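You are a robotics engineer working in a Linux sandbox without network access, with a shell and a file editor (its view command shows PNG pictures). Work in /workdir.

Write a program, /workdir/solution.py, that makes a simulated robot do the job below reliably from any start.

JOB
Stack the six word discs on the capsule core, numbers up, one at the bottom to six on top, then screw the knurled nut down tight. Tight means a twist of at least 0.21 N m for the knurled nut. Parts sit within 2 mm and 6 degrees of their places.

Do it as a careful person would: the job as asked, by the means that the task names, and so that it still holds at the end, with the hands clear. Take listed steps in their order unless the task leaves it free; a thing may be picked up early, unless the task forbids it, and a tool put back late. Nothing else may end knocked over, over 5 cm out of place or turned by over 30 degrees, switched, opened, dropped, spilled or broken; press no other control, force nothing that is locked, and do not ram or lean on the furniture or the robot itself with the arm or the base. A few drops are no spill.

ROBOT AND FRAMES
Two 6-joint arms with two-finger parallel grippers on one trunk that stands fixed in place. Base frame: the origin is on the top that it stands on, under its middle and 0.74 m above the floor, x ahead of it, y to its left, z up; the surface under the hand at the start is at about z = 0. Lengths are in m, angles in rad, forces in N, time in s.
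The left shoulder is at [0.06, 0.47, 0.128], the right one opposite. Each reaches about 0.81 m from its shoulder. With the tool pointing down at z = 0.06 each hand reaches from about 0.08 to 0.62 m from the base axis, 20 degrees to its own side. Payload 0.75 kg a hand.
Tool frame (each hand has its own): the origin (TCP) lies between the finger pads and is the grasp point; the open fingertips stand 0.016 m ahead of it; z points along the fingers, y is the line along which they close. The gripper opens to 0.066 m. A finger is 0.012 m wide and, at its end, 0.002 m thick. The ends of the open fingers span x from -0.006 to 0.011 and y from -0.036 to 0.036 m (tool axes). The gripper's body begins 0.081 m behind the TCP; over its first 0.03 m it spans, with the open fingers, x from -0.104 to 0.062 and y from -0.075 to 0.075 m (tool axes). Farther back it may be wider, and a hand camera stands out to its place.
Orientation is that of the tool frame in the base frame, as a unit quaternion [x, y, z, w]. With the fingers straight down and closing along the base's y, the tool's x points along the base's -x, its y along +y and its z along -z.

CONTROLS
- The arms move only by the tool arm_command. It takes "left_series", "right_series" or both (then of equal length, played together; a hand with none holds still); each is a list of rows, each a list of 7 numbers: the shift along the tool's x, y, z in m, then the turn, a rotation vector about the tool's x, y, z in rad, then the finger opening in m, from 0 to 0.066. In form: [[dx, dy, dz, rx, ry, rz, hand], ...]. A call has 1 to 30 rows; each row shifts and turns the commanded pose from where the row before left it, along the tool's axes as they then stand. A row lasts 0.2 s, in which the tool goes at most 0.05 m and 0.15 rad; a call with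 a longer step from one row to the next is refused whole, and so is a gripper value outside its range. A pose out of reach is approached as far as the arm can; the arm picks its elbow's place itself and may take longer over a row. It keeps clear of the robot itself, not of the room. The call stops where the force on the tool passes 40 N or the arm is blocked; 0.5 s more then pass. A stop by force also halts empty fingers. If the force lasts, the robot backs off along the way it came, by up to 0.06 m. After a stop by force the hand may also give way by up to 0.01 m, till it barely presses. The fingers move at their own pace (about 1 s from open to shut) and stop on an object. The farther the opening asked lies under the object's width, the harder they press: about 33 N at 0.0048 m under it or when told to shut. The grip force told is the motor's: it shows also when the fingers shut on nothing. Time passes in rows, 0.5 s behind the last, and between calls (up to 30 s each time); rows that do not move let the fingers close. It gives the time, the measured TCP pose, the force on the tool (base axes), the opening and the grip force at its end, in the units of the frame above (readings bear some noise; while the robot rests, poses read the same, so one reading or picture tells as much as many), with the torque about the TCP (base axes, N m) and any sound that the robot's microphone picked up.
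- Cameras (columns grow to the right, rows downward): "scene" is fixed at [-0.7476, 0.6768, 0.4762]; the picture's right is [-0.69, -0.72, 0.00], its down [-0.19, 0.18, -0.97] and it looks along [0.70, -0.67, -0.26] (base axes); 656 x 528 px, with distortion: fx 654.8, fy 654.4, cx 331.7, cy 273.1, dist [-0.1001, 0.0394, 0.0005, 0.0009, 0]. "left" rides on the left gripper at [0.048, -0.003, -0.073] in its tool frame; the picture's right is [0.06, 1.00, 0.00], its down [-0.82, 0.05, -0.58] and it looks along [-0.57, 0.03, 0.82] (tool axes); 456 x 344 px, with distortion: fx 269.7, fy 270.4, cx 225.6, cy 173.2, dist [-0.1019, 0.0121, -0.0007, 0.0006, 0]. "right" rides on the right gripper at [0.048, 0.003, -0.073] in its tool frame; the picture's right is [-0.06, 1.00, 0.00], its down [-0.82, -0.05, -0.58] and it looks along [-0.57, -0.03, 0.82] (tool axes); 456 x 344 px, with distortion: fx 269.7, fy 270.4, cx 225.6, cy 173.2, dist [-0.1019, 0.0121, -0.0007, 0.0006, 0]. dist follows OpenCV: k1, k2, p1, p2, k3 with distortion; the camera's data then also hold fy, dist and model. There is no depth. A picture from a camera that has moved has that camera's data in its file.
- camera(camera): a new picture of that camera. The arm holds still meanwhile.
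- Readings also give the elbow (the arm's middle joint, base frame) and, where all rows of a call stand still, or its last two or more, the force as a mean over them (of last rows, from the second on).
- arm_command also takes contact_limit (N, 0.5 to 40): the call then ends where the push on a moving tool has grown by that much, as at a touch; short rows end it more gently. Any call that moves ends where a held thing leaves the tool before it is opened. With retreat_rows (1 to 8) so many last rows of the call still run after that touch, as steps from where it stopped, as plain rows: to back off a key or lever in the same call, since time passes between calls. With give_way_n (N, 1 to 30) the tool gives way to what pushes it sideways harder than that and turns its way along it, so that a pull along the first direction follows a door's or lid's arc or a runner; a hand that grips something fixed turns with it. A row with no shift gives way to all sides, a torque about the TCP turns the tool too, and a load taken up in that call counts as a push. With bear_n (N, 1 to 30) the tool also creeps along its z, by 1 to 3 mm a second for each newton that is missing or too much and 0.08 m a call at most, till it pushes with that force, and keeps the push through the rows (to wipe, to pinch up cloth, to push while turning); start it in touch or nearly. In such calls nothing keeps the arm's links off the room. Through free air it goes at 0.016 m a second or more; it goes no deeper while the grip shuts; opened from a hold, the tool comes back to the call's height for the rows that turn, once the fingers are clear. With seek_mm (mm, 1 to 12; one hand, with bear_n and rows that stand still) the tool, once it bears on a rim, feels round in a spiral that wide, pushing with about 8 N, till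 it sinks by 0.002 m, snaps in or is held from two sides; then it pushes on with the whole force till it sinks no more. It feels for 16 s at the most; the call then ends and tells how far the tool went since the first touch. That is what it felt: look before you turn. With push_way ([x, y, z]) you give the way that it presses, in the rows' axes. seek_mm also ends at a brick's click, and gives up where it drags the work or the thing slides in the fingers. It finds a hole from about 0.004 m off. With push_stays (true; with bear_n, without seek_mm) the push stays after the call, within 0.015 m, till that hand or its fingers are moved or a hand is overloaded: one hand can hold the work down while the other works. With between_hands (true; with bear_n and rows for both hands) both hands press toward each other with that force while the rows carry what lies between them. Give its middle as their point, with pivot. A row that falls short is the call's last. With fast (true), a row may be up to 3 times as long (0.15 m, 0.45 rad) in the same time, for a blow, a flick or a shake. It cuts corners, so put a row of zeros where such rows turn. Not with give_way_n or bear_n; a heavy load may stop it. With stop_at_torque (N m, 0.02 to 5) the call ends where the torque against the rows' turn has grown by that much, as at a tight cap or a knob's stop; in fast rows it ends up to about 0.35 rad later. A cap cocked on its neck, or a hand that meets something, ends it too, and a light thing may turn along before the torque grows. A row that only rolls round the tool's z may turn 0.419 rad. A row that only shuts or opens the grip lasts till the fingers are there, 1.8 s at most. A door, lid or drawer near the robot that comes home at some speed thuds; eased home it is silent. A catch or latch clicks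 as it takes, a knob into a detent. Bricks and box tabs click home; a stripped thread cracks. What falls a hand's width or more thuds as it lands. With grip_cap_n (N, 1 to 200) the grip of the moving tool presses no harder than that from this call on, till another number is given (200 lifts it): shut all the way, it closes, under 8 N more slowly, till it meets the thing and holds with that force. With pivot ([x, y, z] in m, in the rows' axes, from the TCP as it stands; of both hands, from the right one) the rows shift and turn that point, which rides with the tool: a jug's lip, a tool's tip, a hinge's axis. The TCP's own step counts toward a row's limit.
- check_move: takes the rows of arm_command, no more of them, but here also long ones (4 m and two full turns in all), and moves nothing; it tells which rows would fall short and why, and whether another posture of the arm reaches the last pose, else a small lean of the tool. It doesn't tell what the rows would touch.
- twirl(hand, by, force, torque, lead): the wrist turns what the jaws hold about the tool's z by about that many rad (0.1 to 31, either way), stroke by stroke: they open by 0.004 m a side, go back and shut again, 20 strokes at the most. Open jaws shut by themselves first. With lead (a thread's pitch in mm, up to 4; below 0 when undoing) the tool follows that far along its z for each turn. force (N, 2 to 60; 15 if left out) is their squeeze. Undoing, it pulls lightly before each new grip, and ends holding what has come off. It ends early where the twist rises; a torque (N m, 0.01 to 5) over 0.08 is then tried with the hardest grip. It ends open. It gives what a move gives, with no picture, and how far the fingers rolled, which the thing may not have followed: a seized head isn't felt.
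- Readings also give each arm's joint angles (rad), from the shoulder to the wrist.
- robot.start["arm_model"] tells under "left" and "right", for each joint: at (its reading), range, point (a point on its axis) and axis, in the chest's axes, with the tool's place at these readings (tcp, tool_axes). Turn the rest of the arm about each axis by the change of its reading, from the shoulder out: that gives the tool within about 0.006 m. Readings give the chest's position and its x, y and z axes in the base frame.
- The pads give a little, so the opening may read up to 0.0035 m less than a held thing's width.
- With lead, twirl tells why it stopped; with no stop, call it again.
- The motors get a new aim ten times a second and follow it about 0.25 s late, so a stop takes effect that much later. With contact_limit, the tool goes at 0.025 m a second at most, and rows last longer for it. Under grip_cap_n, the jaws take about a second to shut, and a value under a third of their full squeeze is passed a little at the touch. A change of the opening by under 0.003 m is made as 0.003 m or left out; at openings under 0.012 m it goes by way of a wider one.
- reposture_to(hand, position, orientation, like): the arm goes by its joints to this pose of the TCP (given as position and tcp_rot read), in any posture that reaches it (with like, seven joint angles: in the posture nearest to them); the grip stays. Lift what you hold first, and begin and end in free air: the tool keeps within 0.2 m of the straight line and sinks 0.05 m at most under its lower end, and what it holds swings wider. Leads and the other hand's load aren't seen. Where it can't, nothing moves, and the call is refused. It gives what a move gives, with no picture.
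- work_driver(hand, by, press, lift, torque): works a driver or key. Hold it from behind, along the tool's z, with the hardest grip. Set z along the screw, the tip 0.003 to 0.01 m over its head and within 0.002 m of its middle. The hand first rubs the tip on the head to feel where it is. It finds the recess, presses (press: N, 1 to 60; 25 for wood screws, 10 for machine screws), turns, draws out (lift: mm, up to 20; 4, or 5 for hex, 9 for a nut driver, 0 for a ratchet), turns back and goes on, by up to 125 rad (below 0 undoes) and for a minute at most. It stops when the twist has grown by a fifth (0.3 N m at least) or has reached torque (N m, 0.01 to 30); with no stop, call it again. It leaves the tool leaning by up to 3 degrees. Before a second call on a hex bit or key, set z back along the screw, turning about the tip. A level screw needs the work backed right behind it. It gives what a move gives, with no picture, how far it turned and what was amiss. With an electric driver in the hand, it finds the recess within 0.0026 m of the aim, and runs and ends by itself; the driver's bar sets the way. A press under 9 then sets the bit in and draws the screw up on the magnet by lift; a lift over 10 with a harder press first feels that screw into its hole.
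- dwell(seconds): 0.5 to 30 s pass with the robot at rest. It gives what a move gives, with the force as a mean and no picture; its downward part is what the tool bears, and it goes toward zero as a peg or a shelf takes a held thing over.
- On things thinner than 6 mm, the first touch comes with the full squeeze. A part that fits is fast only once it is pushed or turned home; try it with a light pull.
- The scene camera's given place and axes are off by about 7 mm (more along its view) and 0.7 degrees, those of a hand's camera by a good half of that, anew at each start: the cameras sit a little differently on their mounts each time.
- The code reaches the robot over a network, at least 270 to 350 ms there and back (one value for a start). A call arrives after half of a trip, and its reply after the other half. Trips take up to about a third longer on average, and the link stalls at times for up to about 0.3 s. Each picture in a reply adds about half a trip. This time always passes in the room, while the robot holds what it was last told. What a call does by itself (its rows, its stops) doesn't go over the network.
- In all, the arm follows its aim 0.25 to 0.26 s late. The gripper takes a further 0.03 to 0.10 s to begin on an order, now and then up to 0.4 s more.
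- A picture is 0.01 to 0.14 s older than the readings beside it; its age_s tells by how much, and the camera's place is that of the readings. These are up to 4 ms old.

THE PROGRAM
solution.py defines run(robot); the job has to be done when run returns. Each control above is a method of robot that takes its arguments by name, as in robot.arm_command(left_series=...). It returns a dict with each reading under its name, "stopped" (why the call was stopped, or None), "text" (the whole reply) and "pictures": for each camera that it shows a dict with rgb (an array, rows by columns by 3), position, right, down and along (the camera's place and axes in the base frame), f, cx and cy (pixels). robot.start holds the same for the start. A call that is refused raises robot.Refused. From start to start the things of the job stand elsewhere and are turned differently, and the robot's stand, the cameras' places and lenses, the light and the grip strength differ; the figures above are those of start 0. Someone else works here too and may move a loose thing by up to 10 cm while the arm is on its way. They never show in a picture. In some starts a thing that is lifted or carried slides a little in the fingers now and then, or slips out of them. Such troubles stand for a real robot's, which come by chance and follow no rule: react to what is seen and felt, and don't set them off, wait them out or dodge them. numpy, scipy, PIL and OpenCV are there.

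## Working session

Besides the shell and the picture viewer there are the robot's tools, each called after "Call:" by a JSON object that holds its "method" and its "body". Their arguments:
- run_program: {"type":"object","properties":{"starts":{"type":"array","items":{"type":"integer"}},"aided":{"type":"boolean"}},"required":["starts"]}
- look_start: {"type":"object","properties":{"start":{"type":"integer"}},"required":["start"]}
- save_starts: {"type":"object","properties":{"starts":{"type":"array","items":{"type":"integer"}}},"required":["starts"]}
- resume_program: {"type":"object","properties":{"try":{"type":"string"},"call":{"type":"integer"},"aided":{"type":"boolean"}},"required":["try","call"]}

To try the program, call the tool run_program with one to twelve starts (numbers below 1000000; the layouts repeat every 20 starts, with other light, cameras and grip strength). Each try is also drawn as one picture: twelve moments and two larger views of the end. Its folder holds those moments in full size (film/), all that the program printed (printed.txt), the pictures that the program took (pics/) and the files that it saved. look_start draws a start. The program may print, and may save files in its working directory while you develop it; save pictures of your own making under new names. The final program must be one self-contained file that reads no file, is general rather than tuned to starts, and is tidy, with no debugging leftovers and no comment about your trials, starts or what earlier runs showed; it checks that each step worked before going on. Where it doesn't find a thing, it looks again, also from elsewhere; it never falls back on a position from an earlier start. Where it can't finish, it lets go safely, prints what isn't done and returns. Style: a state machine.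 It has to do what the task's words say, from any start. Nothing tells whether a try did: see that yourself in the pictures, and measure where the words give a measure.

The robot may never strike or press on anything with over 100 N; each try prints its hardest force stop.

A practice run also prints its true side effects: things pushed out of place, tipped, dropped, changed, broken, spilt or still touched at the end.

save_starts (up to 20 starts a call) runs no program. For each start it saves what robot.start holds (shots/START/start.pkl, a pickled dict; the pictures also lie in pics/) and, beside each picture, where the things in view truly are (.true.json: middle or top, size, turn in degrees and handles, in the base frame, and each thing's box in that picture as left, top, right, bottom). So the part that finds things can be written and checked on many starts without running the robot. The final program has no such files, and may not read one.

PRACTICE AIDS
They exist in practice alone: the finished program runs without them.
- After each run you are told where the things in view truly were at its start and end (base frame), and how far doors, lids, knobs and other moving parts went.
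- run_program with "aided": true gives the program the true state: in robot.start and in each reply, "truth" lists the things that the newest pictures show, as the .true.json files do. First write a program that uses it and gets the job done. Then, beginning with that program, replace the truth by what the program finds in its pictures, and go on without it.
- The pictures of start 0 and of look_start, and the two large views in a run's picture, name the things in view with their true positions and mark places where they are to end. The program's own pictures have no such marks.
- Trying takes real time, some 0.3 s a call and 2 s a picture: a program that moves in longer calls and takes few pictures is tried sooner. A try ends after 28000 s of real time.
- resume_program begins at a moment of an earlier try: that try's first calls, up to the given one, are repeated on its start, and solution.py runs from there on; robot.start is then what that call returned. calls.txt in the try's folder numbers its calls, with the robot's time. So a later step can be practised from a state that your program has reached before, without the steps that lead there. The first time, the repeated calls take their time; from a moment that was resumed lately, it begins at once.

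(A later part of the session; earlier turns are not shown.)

Call:
{"method": "run_program", "body": {"starts": [41,48,49,50,51,52], "aided": true}}

```text
start 41: the program ran to its end; ended at 571 s after 369 calls; force stops 0; side effects: none; picture: runs/023_start41/film.png
truly, at the start (base frame, m): word disc middle [0.22, 0.176, 0.019], turned -85.0 degrees; word disc middle [0.267, 0.105, 0.019], turned -103.0 degrees; word disc middle [0.231, 0.234, 0.019], turned -94.0 degrees; word disc middle [0.29, 0.223, 0.019], turned -121.0 degrees; word disc middle [0.208, 0.117, 0.019], turned -76.0 degrees; word disc middle [0.279, 0.164, 0.019], turned -112.0 degrees; knurled nut middle [0.269, -0.144, 0.007], turned 97.0 degrees; capsule core middle [0.285, -0.05, 0.028], turned -90.0 degrees; capsule leaflet middle [0.519, -0.158, 0.133], turned -82.0 degrees; disc stand middle [0.249, 0.17, 0.01], turned -101.0 degrees
truly, at the end (base frame, m): word disc middle [0.286, -0.05, 0.024], turned -86.0 degrees; word disc middle [0.285, -0.05, 0.026], turned -107.0 degrees; word disc middle [0.286, -0.05, 0.029], turned -96.0 degrees; word disc middle [0.286, -0.05, 0.032], turned -123.0 degrees; word disc middle [0.285, -0.05, 0.035], turned -79.0 degrees; word disc middle [0.285, -0.05, 0.038], turned -114.0 degrees; knurled nut middle [0.285, -0.05, 0.047], turned 157.0 degrees; disc stand middle [0.249, 0.17, 0.01], turned -101.0 degrees; capsule leaflet middle [0.519, -0.158, 0.133], turned -82.0 degrees; capsule core middle [0.285, -0.05, 0.028], turned -92.0 degrees; boxed capsule kit middle [0.573, -0.517, 0.066], turned -89.0 degrees; boxed capsule kit middle [0.577, -0.52, 0.022], turned -90.0 degrees
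 0.6 -0.7  0.9]
   [347] roll q7 -2.698 lead 0.010 at [288.1 -49.4  63.8] F [-2.2 -4.   0.6] M [ 12. -17.   4.]
   [348] holder s0.75 v0.79 [287.1 -52.2   1.3] ax [-0. -0.]
   [348] nut s0.96 v1.00 printed False in holder [ 1.4  1.7 55.9]  disc [285 -50  38] y-114 t0 | nut [285 -50  47] y160 t0 | core [285 -50  28] y-92 t0
   [350] settle True miss [-0.1  0.8 -0.5] F [1.9 3.7 1.4]
   [351] grip 0 gap 27.0 force 33.0 at [287.6 -51.3  58.7]
   [352] roll q7 -2.690 lead 0.030 at [287.7 -51.3  58.7] F [2.8 3.1 0.8] M [-15. -10.  15.]
   [353] roll q7 -2.675 lead 0.045 at [287.7 -51.3  58.7] F [ 2.   2.4 -0.4] M [-10. -10.  25.]
   [354] roll q7 -2.641 lead 0.041 at [287.6 -51.4  58.6] F [2.  2.5 2.3] M [-12.  -7.  27.]
   [355] roll q7 -2.614 lead 0.044 at [287.6 -51.4  58.6] F [2.  3.2 0.3] M [ -9. -10.  23.]
   [356] roll q7 -2.575 lead 0.035 at [287.7 -51.5  58.6] F [1.8 2.1 0.6] M [-17.  -6.  16.]
   [357] roll q7 -2.549 lead 0.039 at [287.8 -51.5  58.6] F [2.6 2.3 0.8] M [-19.  -5.  18.]
   [358] roll q7 -2.523 lead 0.043 at [287.8 -51.6  58.6] F [1.9 2.8 1. ] M [-14.  -1.  21.]
   [359] roll q7 -2.496 lead 0.046 at [287.7 -51.6  58.6] F [1.5 1.4 0.9] M [-7. -5. 22.]
   [360] roll q7 -2.463 lead 0.043 at [287.7 -51.6  58.6] F [ 1.6  1.9 -0.5] M [-7. -6. 25.]
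   [361] roll q7 -2.435 lead 0.045 at [287.6 -51.6  58.6] F [0.8 1.1 0.6] M [  8. -11.  30.]
   [362] roll q7 -2.411 lead 0.051 at [287.5 -51.6  58.6] F [ 1.6  1.1 -0.2] M [ 9. -9. 32.]
   [363] roll q7 -2.387 lead 0.057 at [287.4 -51.7  58.6] F [ 2.1  2.3 -0.3] M [-5. -5. 33.]
   [364] roll q7 -2.359 lead 0.059 at [287.3 -51.7  58.6] F [2.1 1.1 1.2] M [-4. -5. 37.]
   [365] grip 66 gap 65.4 force 0.0 at [287.1 -51.6  58.6]
   [365] twists [31. 30.]
== INSPECT part 7 [365] t 559.1 cpu 25
   [366] r -> [287.1 -82.2 110. ] err [ 0.2 -1.4 -0.9] [-0.3 -0.  -0.1] F [ 4.1  7.9 -0.1] gap 65.4
   [367] holder s0.91 v0.67 [289.7 -52.8   0.3] ax [-0.3  0.7] tilt [ 1.  -0.1 -0. ]
   [367] holder s0.92 v0.66 [289.1 -51.5   0.6] ax [ 0. -0.]
   [367] nut s0.93 v1.00 printed False in holder [ 0.3 -2.3 56.8]  disc [285 -50  38] y-114 t0 | nut [285 -50  47] y157 t0 | core [285 -50  28] y-92 t0
   [367] inspected s0.93 v1.00 top [ 0.3 -2.3 56.8] False
== FINISH part 7 [367] t 565.0 cpu 26
   [368] grip 66 gap 65.4 force 0.0 at [287.3 -83.7 109.3]
   [369] r -> [ 240. -380.  220.] err [ 2.6 -0.2 -1.3] [ 0.9  0.1 -0. ] F [3.6 2.1 2.1] gap 65.4
Done: six discs are stacked and the nut has taken a twist of about 0.31 N m.

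start 48: the program ran to its end; ended at 624 s after 417 calls; force stops 0; side effects: none; picture: runs/023_start48/film.png
truly, at the start (base frame, m): word disc middle [0.183, 0.178, 0.019], turned -93.0 degrees; word disc middle [0.22, 0.102, 0.019], turned -111.0 degrees; word disc middle [0.202, 0.235, 0.019], turned -102.0 degrees; word disc middle [0.258, 0.216, 0.019], turned -129.0 degrees; word disc middle [0.163, 0.121, 0.019], turned -84.0 degrees; word disc middle [0.239, 0.159, 0.019], turned -120.0 degrees; knurled nut middle [0.287, -0.267, 0.007], turned 88.0 degrees; capsule leaflet middle [0.446, 0.008, 0.133], turned -98.0 degrees; capsule core middle [0.235, -0.05, 0.028], turned -90.0 degrees; disc stand middle [0.211, 0.169, 0.01], turned -109.0 degrees
truly, at the end (base frame, m): word disc middle [0.234, -0.05, 0.024], turned -93.0 degrees; word disc middle [0.235, -0.05, 0.026], turned -108.0 degrees; word disc middle [0.235, -0.05, 0.029], turned -103.0 degrees; word disc middle [0.235, -0.05, 0.032], turned -133.0 degrees; word disc middle [0.235, -0.05, 0.035], turned -87.0 degrees; word disc middle [0.235, -0.05, 0.038], turned -125.0 degrees; knurled nut middle [0.235, -0.05, 0.047], turned 146.0 degrees; disc stand middle [0.211, 0.169, 0.01], turned -109.0 degrees; boxed capsule kit middle [0.523, -0.517, 0.066], turned -89.0 degrees; boxed capsule kit middle [0.527, -0.52, 0.022], turned -90.0 degrees; capsule core middle [0.235, -0.05, 0.028], turned -92.0 degrees; boxed capsule kit middle [0.532, -0.643, 0.022], turned -88.0 degrees; capsule leaflet middle [0.446, 0.008, 0.133], turned -98.0 degrees
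  1.  -0.7] M [-20.  12.  23.]
   [398] roll q7 -2.259 lead 0.042 at [236.7 -55.9  64. ] F [-2.2 -5.5 -0.8] M [32. -9. 24.]
   [399] roll q7 -2.226 lead 0.039 at [236.8 -55.8  64. ] F [-0.8 -0.4  0.9] M [ 5. 11. 24.]
   [400] roll q7 -2.209 lead 0.051 at [236.8 -55.8  64. ] F [0.5 0.9 0.4] M [ 2. -7. 33.]
   [401] roll q7 -2.175 lead 0.048 at [236.8 -55.7  64. ] F [-0.1 -1.1 -1.2] M [ 5. 12. 29.]
   [402] roll q7 -2.151 lead 0.054 at [237.  -55.7  64.1] F [0.3 0.9 0.2] M [-10.   4.  38.]
   [403] roll q7 -2.114 lead 0.046 at [237.2 -55.5  63.8] F [ 0.9  3.5 -0.3] M [-10.  16.  34.]
   [403] twists [31.]
== TIGHTEN part 7 [403] t 597.4 cpu 25
   [404] grip 66 gap 65.8 force 0.1 at [238.5 -55.8  64.1]
   [404] settle True miss [ 1.3 -0.3  0.3] F [-0.2  0.1 -1.2]
   [405] roll q7 -2.688 lead 0.002 at [238.7 -55.9  64.3] F [-0.8  1.4 -1.1] M [-4. 11. -3.]
   [406] holder s0.61 v0.77 [237.  -56.    3.1] ax [0. 0.]
   [406] nut s0.84 v1.00 printed False in holder [ 1.7  0.7 55.3]  disc [235 -50  38] y-124 t0 | nut [235 -50  47] y149 t0 | core [235 -50  28] y-91 t0
   [406] settle True miss [0.8 0.  0.7] F [-0.8  1.4 -1.1]
   [407] grip 0 gap 26.5 force 28.2 at [238.1 -55.6  64.4]
   [408] roll q7 -2.677 lead 0.021 at [238.  -55.5  64.4] F [-0.7 -1.   0.5] M [19. -5. 11.]
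   [409] roll q7 -2.671 lead 0.045 at [237.8 -55.4  64.4] F [-0.3 -0.9  0.7] M [31. -4. 18.]
   [410] roll q7 -2.650 lead 0.054 at [237.7 -55.5  64.5] F [-0.9 -3.   0.4] M [18. -1. 28.]
   [411] roll q7 -2.623 lead 0.057 at [237.6 -55.5  64.5] F [-1.6 -2.3 -0.4] M [22. -8. 36.]
   [412] roll q7 -2.596 lead 0.060 at [237.6 -55.5  64.5] F [ 0.9  0.7 -0.2] M [16.  5. 36.]
   [413] grip 66 gap 65.5 force 0.0 at [237.9 -55.6  64.6]
   [413] twists [31. 31.]
== INSPECT part 7 [413] t 611.8 cpu 25
   [414] r -> [237. -86. 110.] err [ 1.2 -0.8 -4.8] [ 0.1 -0.4 -0.1] F [4.1 7.8 0.2] gap 65.5
   [415] holder s0.87 v0.69 [238.4 -57.    1.3] ax [-0.5  0.6] tilt [ 0.5 -1.4 -0. ]
   [415] holder s0.88 v0.67 [237.6 -55.9   1.6] ax [ 0. -0.]
   [415] nut s0.93 v1.00 printed False in holder [ 0.6 -4.2 59.9]  disc [235 -50  38] y-125 t0 | nut [235 -50  47] y146 t0 | core [235 -50  28] y-92 t0
   [415] inspected s0.93 v1.00 top [ 0.6 -4.2 59.9] False
== FINISH part 7 [415] t 618.1 cpu 25
   [416] grip 66 gap 65.5 force 0.2 at [238.1 -86.9 105.5]
   [417] r -> [ 240. -380.  220.] err [-0.3 -1.6 -3.1] [0.6 0.9 0.3] F [2.9 2.1 0.6] gap 65.5
Done: six discs are stacked and the nut has taken a twist of about 0.31 N m.

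start 49: the program ran to its end; ended at 848 s after 632 calls; force stops 0; side effects: none; picture: runs/023_start49/film.png
truly, at the start (base frame, m): word disc middle [0.213, 0.169, 0.019], turned -97.0 degrees; word disc middle [0.244, 0.09, 0.019], turned -115.0 degrees; word disc middle [0.236, 0.224, 0.019], turned -106.0 degrees; word disc middle [0.291, 0.2, 0.019], turned -133.0 degrees; word disc middle [0.189, 0.114, 0.019], turned -88.0 degrees; word disc middle [0.268, 0.145, 0.019], turned -124.0 degrees; knurled nut middle [0.258, -0.238, 0.007], turned -11.0 degrees; capsule core middle [0.335, -0.05, 0.028], turned -90.0 degrees; capsule leaflet middle [0.561, -0.092, 0.133], turned -87.0 degrees; disc stand middle [0.24, 0.157, 0.01], turned -113.0 degrees
truly, at the end (base frame, m): word disc middle [0.335, -0.05, 0.024], turned -108.0 degrees; word disc middle [0.335, -0.049, 0.026], turned -123.0 degrees; word disc middle [0.335, -0.05, 0.029], turned -120.0 degrees; word disc middle [0.335, -0.05, 0.032], turned -150.0 degrees; word disc middle [0.335, -0.05, 0.035], turned -145.0 degrees; word disc middle [0.335, -0.05, 0.038], turned 155.0 degrees; knurled nut middle [0.335, -0.05, 0.047], turned 46.0 degrees; disc stand middle [0.24, 0.157, 0.01], turned -113.0 degrees; capsule core middle [0.335, -0.05, 0.028], turned -92.0 degrees; boxed capsule kit middle [0.623, -0.517, 0.066], turned -89.0 degrees; capsule leaflet middle [0.561, -0.092, 0.133], turned -87.0 degrees
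 1.8] M [-14.  16.  30.]
   [613] roll q7 -2.122 lead 0.060 at [335.7 -47.5  59.5] F [ 1.  -0.3 -1. ] M [  3. -11.  36.]
   [614] roll q7 -2.083 lead 0.050 at [335.9 -47.5  59.5] F [4.7 6.1 3.2] M [-17.  17.  28.]
   [615] roll q7 -2.059 lead 0.057 at [336.1 -47.6  59.6] F [ 1.6  0.6 -0.4] M [-5. -2. 33.]
   [616] roll q7 -2.027 lead 0.055 at [336.4 -47.7  59.7] F [-1.8 -5.6  0.3] M [ 29. -25.  36.]
   [617] roll q7 -2.002 lead 0.060 at [336.6 -47.8  59.8] F [2.1 2.2 0.6] M [-12.  -3.  34.]
   [617] twists [30.]
== TIGHTEN part 7 [617] t 821.5 cpu 27
   [618] grip 66 gap 65.8 force 0.1 at [336.2 -48.2  59.8]
   [618] settle True miss [-0.4 -0.4  0. ] F [-0.1 -2.3 -0.8]
   [619] roll q7 -2.699 lead 0.012 at [335.7 -47.5  59.7] F [1.7 3.4 1.7] M [-12.  10.  -3.]
   [620] holder s0.75 v0.80 [335.  -46.5  -1.9] ax [0. 0.]
   [620] nut s0.92 v1.00 printed False in holder [ 0.9 -0.6 55.4]  disc [335 -50  38] y155 t0 | nut [335 -50  47] y47 t0 | core [335 -50  28] y-92 t0
   [620] settle True miss [0.7 0.2 1.1] F [1.7 3.4 1.7]
   [621] grip 0 gap 26.5 force 32.8 at [335.4 -47.6  59.6]
   [622] roll q7 -2.691 lead 0.033 at [335.5 -47.5  59.5] F [2.1 2.9 4.7] M [-29.  18.  12.]
   [623] roll q7 -2.678 lead 0.050 at [335.5 -47.4  59.5] F [3.5 3.9 3.1] M [-21.  15.  26.]
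   [624] roll q7 -2.655 lead 0.057 at [335.4 -47.4  59.5] F [1.3 0.7 2. ] M [-18.   3.  34.]
   [625] roll q7 -2.620 lead 0.053 at [335.7 -47.2  59.5] F [2.2 2.5 3.1] M [-18.  15.  28.]
   [626] roll q7 -2.593 lead 0.055 at [335.4 -47.4  59.6] F [-2.6 -5.4  0. ] M [ 21. -20.  39.]
   [627] roll q7 -2.565 lead 0.057 at [335.6 -47.4  59.7] F [-0.5  0.   1. ] M [-10.  -3.  35.]
   [628] grip 66 gap 65.7 force 0.0 at [336.3 -48.3  59.7]
   [628] twists [30. 32.]
== INSPECT part 7 [628] t 836.4 cpu 27
   [629] r -> [335.  -76.5 110. ] err [ 0.  -1.3 -2.3] [-0.3  0.3  0.2] F [6.5 9.2 0.1] gap 65.7
   [630] holder s0.95 v0.66 [335.6 -46.8  -1.5] ax [0.3 0. ] tilt [1.4 1.8 0. ]
   [630] holder s0.95 v0.66 [336.1 -46.8  -1.5] ax [ 0. -0.]
   [630] nut s0.93 v1.00 printed False in holder [-0.6 -1.7 57.1]  disc [335 -50  38] y155 t0 | nut [335 -50  47] y46 t0 | core [335 -50  28] y-92 t0
   [630] inspected s0.93 v1.00 top [-0.6 -1.7 57.1] False
== FINISH part 7 [630] t 842.4 cpu 28
   [631] grip 66 gap 65.7 force 0.0 at [334.9 -78.  107.8]
   [632] r -> [ 240. -380.  220.] err [ 3.6 -1.5 -2.9] [ 0.8  0.1 -0. ] F [4.  3.2 0.9] gap 65.7
Done: six discs are stacked and the nut has taken a twist of about 0.32 N m.

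start 50: the program ran to its end; ended at 675 s after 447 calls; force stops 0; side effects: none; picture: runs/023_start50/film.png
truly, at the start (base frame, m): word disc middle [0.149, 0.109, 0.019], turned -58.0 degrees; word disc middle [0.223, 0.067, 0.019], turned -76.0 degrees; word disc middle [0.133, 0.166, 0.019], turned -67.0 degrees; word disc middle [0.19, 0.183, 0.019], turned -94.0 degrees; word disc middle [0.166, 0.051, 0.019], turned -49.0 degrees; word disc middle [0.207, 0.125, 0.019], turned -85.0 degrees; knurled nut middle [0.241, -0.335, 0.007], turned -27.0 degrees; capsule leaflet middle [0.429, -0.099, 0.133], turned -99.0 degrees; capsule core middle [0.235, -0.05, 0.028], turned -90.0 degrees; disc stand middle [0.178, 0.117, 0.01], turned -74.0 degrees
truly, at the end (base frame, m): word disc middle [0.235, -0.05, 0.024], turned -58.0 degrees; word disc middle [0.235, -0.05, 0.026], turned -80.0 degrees; word disc middle [0.235, -0.05, 0.029], turned -71.0 degrees; word disc middle [0.235, -0.05, 0.032], turned -109.0 degrees; word disc middle [0.235, -0.05, 0.035], turned -49.0 degrees; word disc middle [0.235, -0.05, 0.038], turned -84.0 degrees; knurled nut middle [0.235, -0.05, 0.047], turned 32.0 degrees; boxed capsule kit middle [0.523, -0.517, 0.066], turned -89.0 degrees; disc stand middle [0.178, 0.117, 0.01], turned -74.0 degrees; capsule leaflet middle [0.429, -0.099, 0.133], turned -99.0 degrees; boxed capsule kit middle [0.527, -0.52, 0.022], turned -90.0 degrees; capsule core middle [0.235, -0.05, 0.028], turned -92.0 degrees; boxed capsule kit middle [0.532, -0.643, 0.022], turned -88.0 degrees
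ll q7 -2.364 lead 0.033 at [231.6 -48.6  59. ] F [ 0.   1.6 -0.1] M [ 8.  8. 26.]
   [426] roll q7 -2.341 lead 0.040 at [231.3 -48.6  59.1] F [-0.7 -3.3 -0.3] M [ 22. -13.  27.]
   [427] roll q7 -2.315 lead 0.044 at [231.2 -48.6  59.1] F [ 0.6 -1.2  0.2] M [ 1. 10. 33.]
   [428] roll q7 -2.289 lead 0.048 at [231.5 -48.6  59.2] F [0.2 1.8 0. ] M [-4. 16. 34.]
   [429] roll q7 -2.252 lead 0.041 at [231.3 -48.5  59.2] F [-0.4 -0.9  0.2] M [ 5. 13. 30.]
   [430] roll q7 -2.218 lead 0.037 at [231.3 -48.5  59.2] F [-0.9 -1.2  0.7] M [10.  6. 28.]
   [431] roll q7 -2.189 lead 0.038 at [231.6 -48.3  59.1] F [1.5 1.8 2.8] M [-15.   4.  27.]
   [432] roll q7 -2.156 lead 0.035 at [231.2 -48.4  59.2] F [-0.7 -2.   0. ] M [ 22. -11.  22.]
   [433] roll q7 -2.119 lead 0.028 at [231.  -48.3  59.2] F [0.7 1.  1. ] M [-4. 12. 21.]
   [434] roll q7 -2.095 lead 0.034 at [230.9 -48.2  59.2] F [ 0.5  1.2 -0.2] M [-2. 13. 20.]
   [435] roll q7 -2.055 lead 0.024 at [230.7 -48.1  59.2] F [0.8 1.  0.2] M [ 2.  6. 19.]
   [436] roll q7 -2.026 lead 0.026 at [230.5 -48.   59.2] F [0.3 0.9 1.2] M [-4. 12. 17.]
   [437] roll q7 -1.991 lead 0.020 at [230.2 -47.9  59.2] F [1.2 0.9 0.2] M [-2. 10. 17.]
   [438] roll q7 -1.967 lead 0.026 at [230.4 -47.9  59.2] F [-1.8 -2.4  0.4] M [ 28. -10.  15.]
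   [439] roll q7 -1.932 lead 0.021 at [230.6 -47.8  59.2] F [1.  3.9 0.9] M [-3.  8. 16.]
   [440] roll q7 -1.904 lead 0.023 at [230.3 -47.8  59.3] F [-0.6 -4.4  0. ] M [ 26. -11.  11.]
   [441] roll q7 -1.870 lead 0.019 at [230.2 -47.6  59.3] F [0.7 1.7 0. ] M [-2. 12. 12.]
   [442] roll q7 -1.840 lead 0.019 at [230.3 -47.4  59.3] F [0.7 2.9 1.8] M [-4.  9. 10.]
   [443] grip 66 gap 65.8 force 0.0 at [230.4 -47.6  59.2]
   [443] twists [31. 29.]
== INSPECT part 7 [443] t 664.0 cpu 27
   [444] r -> [234.6 -76.2 110. ] err [ 1.7 -1.4 -2.3] [-0.5  0.7 -0.2] F [ 3.8  7.6 -1. ] gap 65.8
   [445] holder s0.89 v0.69 [234.1 -45.7   0.6] ax [-0.8  0.4] tilt [ 0.6 -0.6 -0. ]
   [445] holder s0.90 v0.68 [232.5 -44.9   0.9] ax [ 0. -0.]
   [445] nut s0.90 v1.00 printed False in holder [ 0.6 -2.  55.8]  disc [235 -50  38] y-84 t0 | nut [235 -50  47] y32 t0 | core [235 -50  28] y-92 t0
   [445] inspected s0.90 v1.00 top [ 0.6 -2.  55.8] False
== FINISH part 7 [445] t 669.1 cpu 28
   [446] grip 66 gap 65.8 force 0.0 at [236.1 -79.2 107.4]
   [447] r -> [ 240. -380.  220.] err [ 1.9 -0.1 -0.3] [ 0.5  0.3 -0. ] F [4.5 2.5 1.3] gap 65.8
Done: six discs are stacked and the nut has taken a twist of about 0.31 N m.

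start 51: the program ran to its end; ended at 830 s after 570 calls; force stops 0; side effects: none; picture: runs/023_start51/film.png
truly, at the start (base frame, m): word disc middle [0.211, 0.102, 0.019], turned -94.0 degrees; word disc middle [0.247, 0.025, 0.019], turned -112.0 degrees; word disc middle [0.232, 0.159, 0.019], turned -103.0 degrees; word disc middle [0.288, 0.138, 0.019], turned -130.0 degrees; word disc middle [0.19, 0.046, 0.019], turned -85.0 degrees; word disc middle [0.267, 0.082, 0.019], turned -121.0 degrees; knurled nut middle [0.355, -0.138, 0.007], turned 91.0 degrees; capsule core middle [0.335, -0.05, 0.028], turned -90.0 degrees; capsule leaflet middle [0.542, -0.071, 0.133], turned -78.0 degrees; disc stand middle [0.239, 0.092, 0.01], turned -110.0 degrees
truly, at the end (base frame, m): word disc middle [0.335, -0.05, 0.024], turned -94.0 degrees; word disc middle [0.335, -0.05, 0.026], turned -114.0 degrees; word disc middle [0.335, -0.05, 0.029], turned -107.0 degrees; word disc middle [0.335, -0.05, 0.032], turned -134.0 degrees; word disc middle [0.335, -0.05, 0.035], turned -85.0 degrees; word disc middle [0.335, -0.05, 0.038], turned -130.0 degrees; knurled nut middle [0.335, -0.05, 0.047], turned 150.0 degrees; disc stand middle [0.239, 0.093, 0.01], turned -110.0 degrees; capsule core middle [0.335, -0.05, 0.028], turned -92.0 degrees; boxed capsule kit middle [0.623, -0.517, 0.066], turned -89.0 degrees; capsule leaflet middle [0.542, -0.071, 0.133], turned -78.0 degrees
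91 v1.00 printed False in holder [-0.4 -0.2 53.3]  disc [335 -50  38] y-130 t0 | nut [335 -50  47] y153 t0 | core [335 -50  28] y-92 t0
   [549] settle True miss [ 0.6  0.7 -1. ] F [-0.5 -1.1 -0.7]
   [550] grip 0 gap 26.9 force 28.7 at [339.5 -54.9  60. ]
   [551] roll q7 -2.680 lead 0.025 at [339.5 -54.9  60. ] F [1.9 1.2 1. ] M [-4. 22. 10.]
   [552] roll q7 -2.655 lead 0.030 at [339.8 -54.9  59.9] F [3.1 3.5 3. ] M [-17.   6.  11.]
   [553] roll q7 -2.624 lead 0.029 at [340.  -54.8  59.9] F [1.3 2.2 0.8] M [-5. 17. 14.]
   [554] roll q7 -2.603 lead 0.038 at [339.8 -54.9  60. ] F [-2.6 -5.2  0.4] M [  9. -16.  21.]
   [555] roll q7 -2.573 lead 0.039 at [339.7 -54.9  59.9] F [1.6 1.8 2.2] M [-9. 15. 24.]
   [556] roll q7 -2.546 lead 0.041 at [340.  -54.8  59.9] F [3.1 2.8 5.1] M [-21.   8.  23.]
   [557] roll q7 -2.527 lead 0.053 at [339.8 -54.8  60. ] F [-2.  -5.3 -1.1] M [ 14. -22.  30.]
   [558] roll q7 -2.491 lead 0.047 at [340.3 -54.7  59.9] F [-2.9 -4.5 -0.7] M [ 10. -14.  30.]
   [559] roll q7 -2.472 lead 0.057 at [340.3 -54.7  59.8] F [0.7 0.9 0.1] M [  1. -11.  38.]
   [560] roll q7 -2.431 lead 0.047 at [340.5 -54.7  59.9] F [ 0.6 -0.3 -0.3] M [10.  1. 27.]
   [561] roll q7 -2.408 lead 0.053 at [340.7 -54.7  59.9] F [ 0.9 -0.3 -0.7] M [ 8. -7. 34.]
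   [562] roll q7 -2.381 lead 0.056 at [341.  -54.5  59.9] F [ 0.6 -0.1  0.9] M [-3. -4. 31.]
   [563] roll q7 -2.343 lead 0.048 at [341.4 -54.5  59.9] F [ 0.4  0.5 -0.5] M [-6. -3. 35.]
   [564] roll q7 -2.314 lead 0.050 at [341.8 -54.9  60.1] F [ 0.5 -0.7 -0.2] M [-1. -8. 33.]
   [565] roll q7 -2.285 lead 0.051 at [342.2 -55.   60.1] F [4.3 4.3 2.3] M [-15.   3.  32.]
   [566] grip 66 gap 65.9 force 0.1 at [340.8 -54.1  60.1]
   [566] twists [34. 29.]
== INSPECT part 7 [566] t 818.1 cpu 36
   [567] r -> [340.  -84.6 110. ] err [-1.3 -1.4 -2.9] [-0.3  0.2  0.1] F [ 2.4  3.7 -1.7] gap 65.9
   [568] holder s0.94 v0.69 [336.1 -54.1   0.1] ax [ 0.6 -0.6] tilt [ 2.1 -1.3  0. ]
   [568] holder s0.93 v0.68 [337.2 -55.3  -0.3] ax [-0.  0.]
   [568] nut s0.93 v1.00 printed False in holder [-0.4 -3.9 60.1]  disc [335 -50  38] y-130 t0 | nut [335 -50  47] y150 t0 | core [335 -50  28] y-92 t0
   [568] inspected s0.93 v1.00 top [-0.4 -3.9 60.1] False
== FINISH part 7 [568] t 823.7 cpu 36
   [569] grip 66 gap 65.9 force 0.1 at [338.8 -86.1 107.4]
   [570] r -> [ 240. -380.  220.] err [ 3.  -2.5 -1. ] [0.1 0.5 0.1] F [3.3 2.6 1.9] gap 65.9
Done: six discs are stacked and the nut has taken a twist of about 0.34 N m.

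start 52: the program ran to its end; ended at 681 s after 472 calls; force stops 0; side effects: none; picture: runs/023_start52/film.png
truly, at the start (base frame, m): word disc middle [0.155, 0.106, 0.019], turned -93.0 degrees; word disc middle [0.192, 0.03, 0.019], turned -111.0 degrees; word disc middle [0.175, 0.163, 0.019], turned -102.0 degrees; word disc middle [0.232, 0.143, 0.019], turned -129.0 degrees; word disc middle [0.135, 0.05, 0.019], turned -84.0 degrees; word disc middle [0.212, 0.087, 0.019], turned -120.0 degrees; knurled nut middle [0.193, -0.114, 0.007], turned 125.0 degrees; capsule core middle [0.285, -0.1, 0.028], turned -90.0 degrees; disc stand middle [0.184, 0.096, 0.01], turned -109.0 degrees; capsule leaflet middle [0.492, 0.011, 0.133], turned -97.0 degrees
truly, at the end (base frame, m): word disc middle [0.285, -0.1, 0.024], turned -101.0 degrees; word disc middle [0.285, -0.1, 0.026], turned -117.0 degrees; word disc middle [0.285, -0.1, 0.029], turned -106.0 degrees; word disc middle [0.285, -0.1, 0.032], turned -132.0 degrees; word disc middle [0.285, -0.1, 0.035], turned -89.0 degrees; word disc middle [0.285, -0.1, 0.038], turned -125.0 degrees; knurled nut middle [0.285, -0.1, 0.047], turned -175.0 degrees; capsule core middle [0.285, -0.1, 0.028], turned -92.0 degrees; disc stand middle [0.183, 0.097, 0.01], turned -109.0 degrees; boxed capsule kit middle [0.573, -0.567, 0.066], turned -89.0 degrees; boxed capsule kit middle [0.577, -0.57, 0.022], turned -90.0 degrees
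 60.3] F [-2.7 -6.   0.3] M [28. -6. 34.]
   [453] twists [30.]
== TIGHTEN part 7 [453] t 649.2 cpu 30
   [454] grip 66 gap 66.0 force 0.0 at [ 287.1 -104.9   60.3]
   [454] settle True miss [0. 0. 0.] F [-0.3 -0.4  0.7]
   [455] roll q7 -2.660 lead 0.007 at [ 286.6 -104.2   60.2] F [-2.  -2.3 -0.1] M [-2. -2. -1.]
   [456] holder s0.70 v0.81 [ 286.7 -104.7   -0.3] ax [-0.  0.]
   [456] nut s0.90 v1.00 printed False in holder [ 1.   0.6 56.1]  disc [ 285 -100   38] y-124 t0 | nut [ 285 -100   47] y-174 t0 | core [ 285 -100   28] y-92 t0
   [456] settle True miss [-0.2  0.4 -0. ] F [-2.  -2.3 -0.1]
   [457] grip 0 gap 26.9 force 33.1 at [ 287.7 -103.8   60.3]
   [458] roll q7 -2.645 lead 0.022 at [ 287.8 -103.9   60.3] F [ 1.2 -0.7  0.4] M [22. -7.  8.]
   [459] roll q7 -2.624 lead 0.031 at [ 287.7 -104.1   60.4] F [-2.4 -5.  -0.8] M [24. -5. 14.]
   [460] roll q7 -2.590 lead 0.027 at [ 288.1 -104.    60.3] F [1.7 0.6 0. ] M [-16.  15.  11.]
   [461] roll q7 -2.561 lead 0.028 at [ 288.  -104.1   60.3] F [ 0.4 -2.1 -0.5] M [20. -5. 15.]
   [462] roll q7 -2.538 lead 0.035 at [ 288.  -104.2   60.4] F [-2.6 -3.6  0.7] M [18. -4. 19.]
   [463] roll q7 -2.507 lead 0.034 at [ 288.  -104.2   60.4] F [-0.7 -4.6 -0.2] M [19. -2. 17.]
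   [464] roll q7 -2.478 lead 0.035 at [ 288.1 -104.2   60.3] F [1.8 1.2 0.3] M [  0. -10.  25.]
   [465] roll q7 -2.463 lead 0.050 at [ 288.1 -104.2   60.3] F [ 1.6 -0.1 -0.2] M [-6. -4. 29.]
   [466] roll q7 -2.427 lead 0.044 at [ 287.9 -104.2   60.3] F [3.8 2.8 1.3] M [-12.  18.  30.]
   [467] roll q7 -2.412 lead 0.059 at [ 287.9 -104.2   60.3] F [2.4 0.3 0.8] M [-13.   5.  42.]
   [468] grip 66 gap 65.5 force 0.0 at [ 286.7 -103.5   60.4]
   [468] twists [30. 31.]
== INSPECT part 7 [468] t 670.4 cpu 30
   [469] r -> [ 286.7 -134.7  110. ] err [ 1.9 -0.4 -2.7] [-0.2 -0.5 -0.3] F [ 3.4  6.9 -0.9] gap 65.5
   [470] holder s0.86 v0.66 [ 286.8 -104.9   -1. ] ax [-0.1 -0. ] tilt [ 1.1 -1.3  0. ]
   [470] holder s0.87 v0.65 [ 286.7 -104.9   -1.1] ax [-0. -0.]
   [470] nut s0.84 v1.00 printed False in holder [-0.2 -1.9 56.6]  disc [ 285 -100   38] y-125 t0 | nut [ 285 -100   47] y-175 t0 | core [ 285 -100   28] y-92 t0
   [470] inspected s0.84 v1.00 top [-0.2 -1.9 56.6] False
== FINISH part 7 [470] t 676.2 cpu 31
   [471] grip 66 gap 65.5 force 0.0 at [ 288.5 -135.3  107.4]
   [472] r -> [ 240. -380.  220.] err [-0.3 -2.1  0.5] [0.5 0.4 0.3] F [4.  2.4 1.6] gap 65.5
Done: six discs are stacked and the nut has taken a twist of about 0.31 N m.
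```

```bash
cd /workdir; for s in 41 48 49 50 51 52; do echo "--- $s"; grep -v "^   \|^==" runs/023_start$s/printed.txt; grep -c LEARN runs/023_start$s/printed.txt; grep "LEARN.*False" runs/023_start$s/printed.txt | wc -l; grep "^==" runs/023_start$s/printed.txt | awk '{printf "%s%s ", substr($2,1,4), $4}'; echo; done; ls runs/023_start49
```

```text
--- 41
Done: six discs are stacked and the nut has taken a twist of about 0.31 N m.
6
0
PREP1 FIND1 FIND1 PICK1 CARR1 ALIG1 THRE1 INSP1 FIND2 PICK2 CARR2 ALIG2 THRE2 INSP2 FIND3 PICK3 CARR3 ALIG3 THRE3 INSP3 FIND4 PICK4 CARR4 ALIG4 THRE4 INSP4 FIND5 PICK5 CARR5 ALIG5 THRE5 INSP5 FIND6 PICK6 CARR6 ALIG6 THRE6 INSP6 FIND7 PICK7 CARR7 ALIG7 SEAT7 RUN_7 RUN_7 RUN_7 RUN_7 RUN_7 RUN_7 RUN_7 TIGH7 TIGH7 INSP7 FINI7 
--- 48
ALIGN, disc 2: it hangs askew in the fingers
INSPECT, disc 2: it hangs high on the core
Done: six discs are stacked and the nut has taken a twist of about 0.31 N m.
6
0
PREP1 FIND1 FIND1 PICK1 CARR1 ALIG1 THRE1 INSP1 FIND2 PICK2 CARR2 ALIG2 RECO2 CARR2 ALIG2 THRE2 INSP2 RECO2 INSP2 FIND3 PICK3 CARR3 ALIG3 THRE3 INSP3 FIND4 PICK4 CARR4 ALIG4 THRE4 INSP4 FIND5 PICK5 CARR5 ALIG5 THRE5 INSP5 FIND6 PICK6 CARR6 ALIG6 THRE6 INSP6 FIND7 PICK7 CARR7 ALIG7 SEAT7 RUN_7 RUN_7 RUN_7 RUN_7 RUN_7 RUN_7 RUN_7 TIGH7 TIGH7 INSP7 FINI7 
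--- 49
ALIGN, disc 1: it hangs askew in the fingers
Done: six discs are stacked and the nut has taken a twist of about 0.32 N m.
11
5
PREP1 FIND1 FIND1 PICK1 CARR1 ALIG1 THRE1 ALIG1 RECO1 CARR1 ALIG1 THRE1 ALIG1 THRE1 ALIG1 THRE1 ALIG1 THRE1 INSP1 FIND2 PICK2 CARR2 ALIG2 THRE2 ALIG2 THRE2 INSP2 FIND3 PICK3 CARR3 ALIG3 THRE3 INSP3 FIND4 PICK4 CARR4 ALIG4 THRE4 INSP4 FIND5 PICK5 CARR5 ALIG5 THRE5 INSP5 FIND6 PICK6 CARR6 ALIG6 THRE6 INSP6 FIND7 PICK7 CARR7 ALIG7 SEAT7 RUN_7 TIGH7 RUN_7 RUN_7 RUN_7 RUN_7 RUN_7 RUN_7 TIGH7 TIGH7 INSP7 FINI7 
--- 50
Done: six discs are stacked and the nut has taken a twist of about 0.31 N m.
7
1
PREP1 FIND1 FIND1 PICK1 CARR1 ALIG1 THRE1 INSP1 FIND2 PICK2 CARR2 ALIG2 THRE2 INSP2 FIND3 PICK3 CARR3 ALIG3 THRE3 INSP3 FIND4 PICK4 CARR4 ALIG4 THRE4 INSP4 FIND5 PICK5 CARR5 ALIG5 THRE5 INSP5 FIND6 PICK6 CARR6 ALIG6 THRE6 ALIG6 THRE6 INSP6 FIND7 PICK7 CARR7 ALIG7 SEAT7 RUN_7 RUN_7 RUN_7 RUN_7 RUN_7 RUN_7 RUN_7 TIGH7 TIGH7 INSP7 FINI7 
--- 51
PICK, disc 6: the fingers shut to 25 mm
Done: six discs are stacked and the nut has taken a twist of about 0.34 N m.
11
5
PREP1 FIND1 FIND1 PICK1 CARR1 SET_1 FIND1 PICK1 CARR1 ALIG1 THRE1 INSP1 FIND2 PICK2 CARR2 ALIG2 THRE2 INSP2 FIND3 PICK3 CARR3 ALIG3 THRE3 ALIG3 THRE3 INSP3 FIND4 PICK4 CARR4 ALIG4 THRE4 INSP4 FIND5 PICK5 CARR5 ALIG5 THRE5 ALIG5 THRE5 ALIG5 THRE5 ALIG5 THRE5 ALIG5 THRE5 INSP5 FIND6 PICK6 RECO6 INSP6 FIND6 PICK6 CARR6 ALIG6 THRE6 INSP6 FIND7 PICK7 CARR7 ALIG7 SEAT7 RUN_7 RUN_7 RUN_7 RUN_7 RUN_7 RUN_7 RUN_7 TIGH7 TIGH7 INSP7 FINI7 
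--- 52
ALIGN, disc 2: it hangs askew in the fingers
Done: six discs are stacked and the nut has taken a twist of about 0.31 N m.
9
3
PREP1 FIND1 FIND1 PICK1 CARR1 ALIG1 THRE1 INSP1 FIND2 PICK2 CARR2 ALIG2 THRE2 ALIG2 RECO2 CARR2 ALIG2 THRE2 INSP2 FIND3 PICK3 CARR3 ALIG3 THRE3 ALIG3 THRE3 INSP3 FIND4 PICK4 CARR4 ALIG4 THRE4 INSP4 FIND5 PICK5 CARR5 ALIG5 THRE5 ALIG5 THRE5 INSP5 FIND6 PICK6 CARR6 ALIG6 THRE6 INSP6 FIND7 PICK7 CARR7 ALIG7 SEAT7 RUN_7 RUN_7 RUN_7 RUN_7 RUN_7 RUN_7 RUN_7 TIGH7 TIGH7 INSP7 FINI7 
calls.txt
film
film.png
log.pkl
pics
printed.txt
solution.py
```

View /workdir/runs/023_start49/film.png

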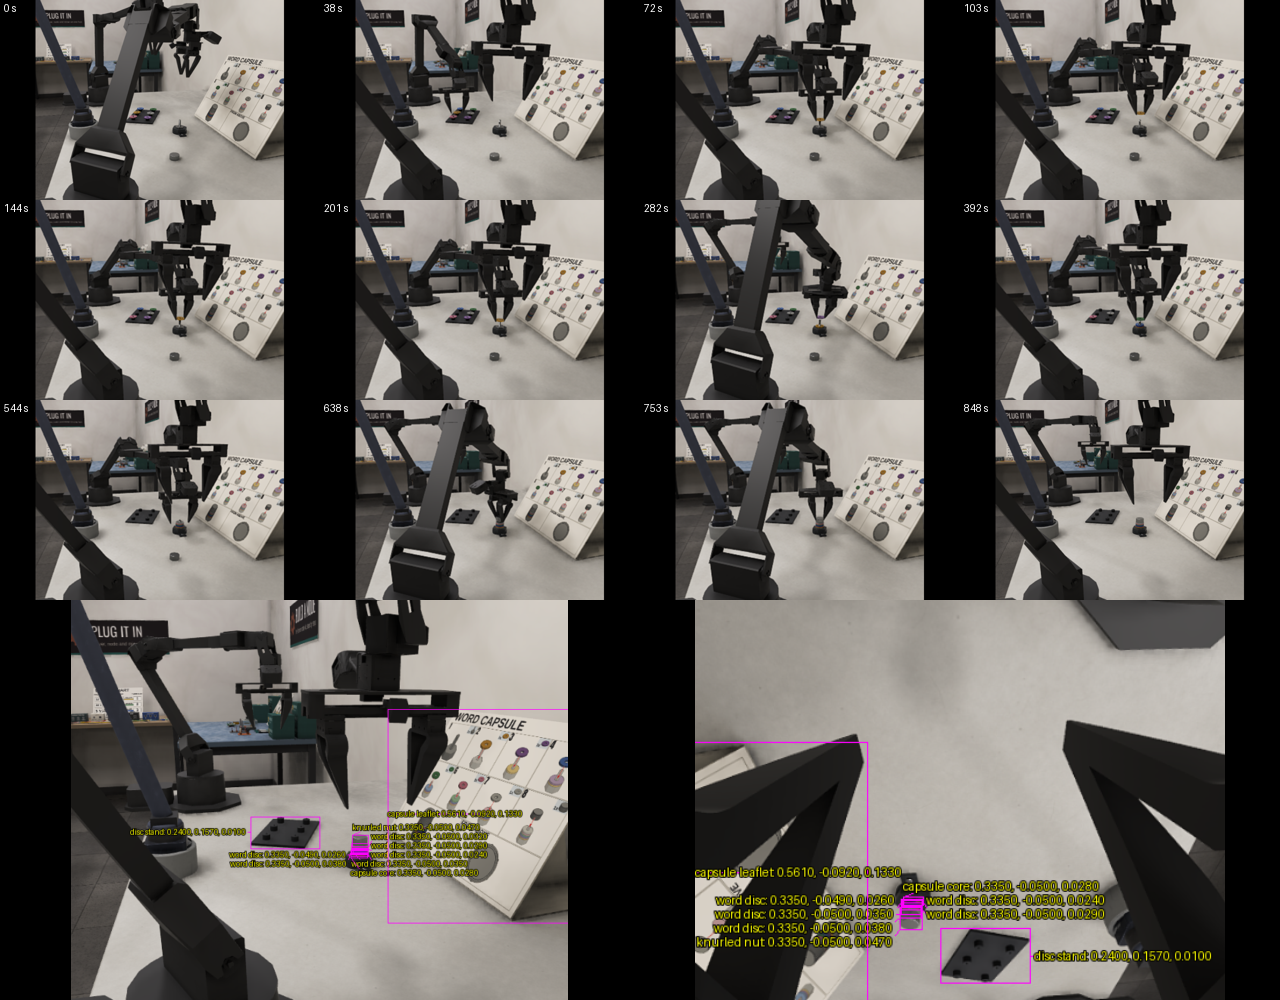

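```bash
cd /workdir && awk '/== PICK part 1/{f=1} /== INSPECT part 1/{f=0} f' runs/023_start51/printed.txt | grep -v "    e \[" | cut -c1-170 | head -70; echo ......; awk '/== PICK part 6/{f=1} /== CARRY part 6/{f=0} f' runs/023_start51/printed.txt | cut -c1-170 | head -60
```

```text
== PICK part 1 [15] t 27.9 cpu 5
   [16] l -> [206.5  98.2  79.6] err [-0.4  0.6 -0.4] [-0.2 -0.2  0.4] F [0.3 0.  1.5] gap 48.0
   [17] note 1[209 102  20] 5[190  45  19] 4[285 140  21] 2[247  24  18]
   [17] recognised [209.2 102.3  20.4] ax [-0.   0.1]
   [18] l -> [209.2 100.2  42.5] err [ 0.7 -0.7  1.6] [-0.3 -0.4 -0.2] F [ 0.1 -0.7  2.5] gap 48.0
   [19] target s0.95 v1.00 [209.5 102.5  20.8] ax [-0.2 -0.4] tool [ 4.1 -0.6 23.2] ax [-3.   0.2]
   [20] l -> [209.5 100.4  30.4] err [-0.5  0.4 -1.1] [0.2 0.1 0.1] F [0.  0.4 3.2] gap 48.0
   [20] settle True miss [-0.5  0.4 -1.1] F [0.  0.4 3.2]
   [21] target s0.96 v1.00 [209.5 102.7  20.5] ax [-0.2 -0.3] tool [2.2 0.6 8.7] ax [-2.3 -0.3]
   [21] settle True miss [-0.5  0.2 -0.8] F [0.  0.4 3.2]
   [22] grip 0 gap 28.8 force 28.8 at [209.2 101.2  28.8]
   [23] held s0.96 v0.75 [ 1.9 -0.1  8.2] ax [-2.2 -0. ]
== CARRY part 1 [23] t 41.0 cpu 6
== SET_DOWN part 1 [23] t 41.0 cpu 6
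   [24] l -> [200.1 -61.6  31.7] err [-0.2 -1.1 -0.1] [ 0.3 -0.6 -0. ] F [-0.4 -1.9  3.5] gap 28.8
   [25] l -> [200.1 -61.6  15.7] err [ 1.4  0.5 -0.1] [0.1 0.2 0.8] F [-0.2 -2.   6.4] gap 28.8
   [26] settle False miss [1.5 0.4 3.9] F [-0.3 -1.6 13.3]
   [27] grip 66 gap 65.9 force 0.1 at [201.6 -61.3  16. ]
== FIND_PART part 1 [27] t 52.3 cpu 6
   [28] l -> [240. 380. 220.] err [-3.4 -0.7 -5.8] [-0.9 -0.  -0.3] F [ 2.7 -3.5  1.3] gap 65.9
   [29] r -> [ 200. -130.  170.] err [-0.5  1.8 -1.1] [-0.4 -0.9 -0.1] F [-1.  -5.9 -2.4] gap 65.9
   [30] right mount [ 46.9   0.4 -67.9] n2
   [30] note 5[179  32  14] 6[250  73  14] 2[239  28   1] 1[204 -68 -12] 7[ 359 -133   21] 4[271 159 -11]
   [31] r -> [200. -60. 170.] err [-1.  -1.6 -0.1] [-0.5  0.3  0. ] F [-1.6 -7.1 -1.8] gap 65.9
   [32] right mount [ 46.9   0.4 -67.9] n3
   [32] note 5[187  35  15] 6[261  78  14] 2[246  21  14] 1[212 -72   2] 4[278 148   2] 3[217 161   2]
   [33] r -> [333.5 -49.3 140. ] err [1.5 0.  0.3] [ 0.3  0.6 -0.2] F [-4.7 -6.8 -2.1] gap 65.9
   [34] holder s0.93 v0.83 [339.9 -60.4  -0.1] ax [-0.1  2.5] tilt [2.5 0.1 0. ]
   [34] note 4[270 134  15]
   [34] arm right lean 0.00 target [212.1 -72.    2.4]
== PICK part 1 [34] t 69.0 cpu 9
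   [35] r -> [212.1 -69.5  79.5] err [0.1 2.2 0.3] [ 0.3 -0.6  0.1] F [0.5 1.  2.9] gap 48.0
   [36] note 5[178  74  -9] 2[243  23  22] 1[210 -66   3]
   [36] recognised [209.7 -66.    2.9] ax [-0. -0.]
   [37] r -> [209.7 -63.5  24.9] err [-0.7 -1.4 -0.3] [-0.1  0.1  0.1] F [0.5 1.9 2.2] gap 48.0
   [38] target s0.89 v1.00 [209.8 -66.3   3.6] ax [ 0.1 -0.5] tool [ 1.3 -0.8 21. ] ax [0.6 0.1]
   [39] r -> [209.8 -63.8  13.1] err [-0.7  0.2  3.5] [-0.1  0.1 -0.3] F [-1.3 -2.3 13.1] gap 47.7
   [39] settle False miss [-0.7  0.2  3.5] F [-1.3 -2.3 13.1]
   [40] target s0.90 v1.00 [209.7 -66.6   3.6] ax [ 0.2 -0.4] tool [ 3.  -0.7 13. ] ax [ 0.5 -0.1]
   [40] settle False miss [-0.6  0.5  3.5] F [-1.3 -2.3 13.1]
   [41] grip 0 gap 28.8 force 28.7 at [212.9 -63.2  16.4]
   [42] held s0.92 v0.80 [ 3.2 -0.2 13.2] ax [ 0.6 -0.7]
== CARRY part 1 [42] t 82.1 cpu 10
   [43] r -> [339.2 -51.   87.7] err [-1.7  0.9 -3.3] [0.1 0.1 0.5] F [0.  1.2 2.1] gap 28.8
   [44] held s0.81 v0.80 [ 3.4 -0.1 12.9] ax [-0.6 -0.3]
   [44] holder s0.85 v0.60 [339.8 -54.6   0.3] ax [-0. -0.]
== ALIGN part 1 [44] t 86.8 cpu 10
   [45] r -> [339.6 -51.3  74.2] err [-1.7  1.3  0.3] [-0.   0.6  0.2] F [-0.2  1.3  2.2] gap 28.8
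   [50] held s0.81 v0.80 [ 3.5 -0.1 12.7] ax [-0.9 -0.6]
   [50] holder s0.87 v0.60 [339.8 -54.6   0.4] ax [-0. -0.]
== THREAD_DISC part 1 [50] t 93.7 cpu 10
   [58] held s0.81 v0.81 [ 3.4 -0.2 12.9] ax [-0.4 -1.2]
   [58] holder s0.83 v0.60 [339.8 -54.8   0.2] ax [-0. -0.]
   [58] LEARN [ 0.1  0.2 -4.4] True -> aim [0.  0.2 0. ]
   [60] grip 66 gap 65.9 force 0.1 at [339.6 -49.5  43.5]
......
== PICK part 6 [357] t 473.8 cpu 23
   [358] r -> [256.6  68.5  79.5] err [-2.6 -2.3  1.3] [0.5 0.  0. ] F [-0.4 -1.6  1.8] gap 48.0
   [359] note 6[274  79  22]
   [359] recognised [273.7  78.9  22.5] ax [-0.1 -0.2]
   [360] r -> [273.7  81.4  44.5] err [ -5.8 -18.8  -5.1] [-0.9  0.6 -0.3] F [-4.9 -8.9  0.5] gap 48.0
   [361] target s0.55 v1.00 [272.2  78.9  20.2] ax [-1.   2.6] tool [-16.6  -4.4  18.9] ax [-1.7  1.6]
   [362] r -> [272.2  81.4  29.7] err [-5.4 -8.1  3.5] [0.4 0.1 0.2] F [ -4.7 -10.9   0.5] gap 48.0
   [370] settle False miss [ -1.7 -12.3   0.4] F [ 5.6 12.4 -1.6]
   [371] target s0.59 v1.00 [273.   78.3  20.9] ax [-0.7  3.9] tool [-9.2 -2.6  9.1] ax [-3.6  1. ]
   [379] settle False miss [ -0.6 -11.7   2.2] F [-0.9 -4.1 -0.7]
   [380] grip 0 gap 25.3 force 29.0 at [272.3  70.3  33.5]
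PICK, disc 6: the fingers shut to 25 mm
== RECOVER part 6 [380] t 504.1 cpu 24
   [381] grip 66 gap 65.6 force 0.0 at [272.3  70.2  33.7]
== INSPECT part 6 [381] t 505.6 cpu 24
   [382] r -> [336.7 -54.2 140. ] err [-1.6 -6.3 -5. ] [-0.6  0.  -0.3] F [ 7.2 11.1  1.1] gap 65.6
   [383] holder s0.97 v0.87 [340.5 -53.6   0.3] ax [-0.6  0.2] tilt [ 3.  -0.3  0. ]
   [383] note 
   [383] inspected s0.65 v1.00 top [-50.5 115.9  48.8] False
== FIND_PART part 6 [383] t 509.1 cpu 25
   [384] r -> [ 240. -380.  220.] err [-3.   0.3 -3.6] [0.9 0.1 0.2] F [3.8 1.8 1.8] gap 65.6
   [385] l -> [260.  140.2 170. ] err [-0.7 -1.7 -0.7] [-0.  -0.2  0.2] F [-2.8  6.1 -2.5] gap 65.9
   [386] note 6[267  80  16]
   [387] l -> [260.   70.2 170. ] err [-0.2  1.5  0. ] [ 0.4 -0.2 -0.2] F [-3.5  7.8 -2.1] gap 65.9
   [388] note 6[266  83  21] 7[ 356 -135   18] 3[480   2   5] 7[412 106  20]
   [389] l -> [240. 380. 220.] err [-0.4 -0.3  0.1] [-0.4  0.1 -0.3] F [ 4.5 -1.9  2.4] gap 65.9
   [390] r -> [339.  -53.2 140. ] err [-1.9  1.8 -1.4] [-0.9 -0.1  0. ] F [-2.4 -4.5  0.4] gap 65.6
   [391] holder s0.93 v0.80 [341.2 -53.3  -0.7] ax [-0.7 -0.2] tilt [ 2.7  0.3 -0. ]
   [391] note 
   [391] arm right lean 0.12 target [265.9  82.9  21.1]
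== PICK part 6 [391] t 530.9 cpu 28
   [392] r -> [265.9  84.2  79.7] err [ 2.5  1.  -4. ] [-0.7 -0.4 -0.1] F [ -5.7 -13.   -2.1] gap 47.7
   [393] note 6[274  79  20]
   [393] recognised [274.2  78.8  20.5] ax [-0.  -0.2]
   [394] r -> [274.2  80.1  42.7] err [-1.2 -0.9  3.8] [0.7 0.1 0.2] F [0.3 0.2 2.3] gap 47.7
   [395] target s0.89 v1.00 [272.8  78.   20.8] ax [-0.2 -0.5] tool [ 4.5  0.2 25.3] ax [-7.1  0.3]
   [396] r -> [272.8  79.4  30.6] err [ 0.7 -1.3 -1.7] [-0.3 -0.   0.2] F [-3.7 -8.1  0.8] gap 47.7
   [398] settle True miss [-0.3  0.3 -1. ] F [-2.7 -6.2  0. ]
   [399] target s0.92 v1.00 [273.   78.   20.3] ax [-0.2 -0.5] tool [ 2.8 -0.5  9.1] ax [-6.1  0.1]
   [399] settle True miss [-0.5  0.3 -0.4] F [-2.7 -6.2  0. ]
   [400] grip 0 gap 28.8 force 29.0 at [272.6  79.6  30.9]
   [401] held s0.96 v0.76 [ 2.7 -0.2  8.9] ax [-6.2 -0.5]
```

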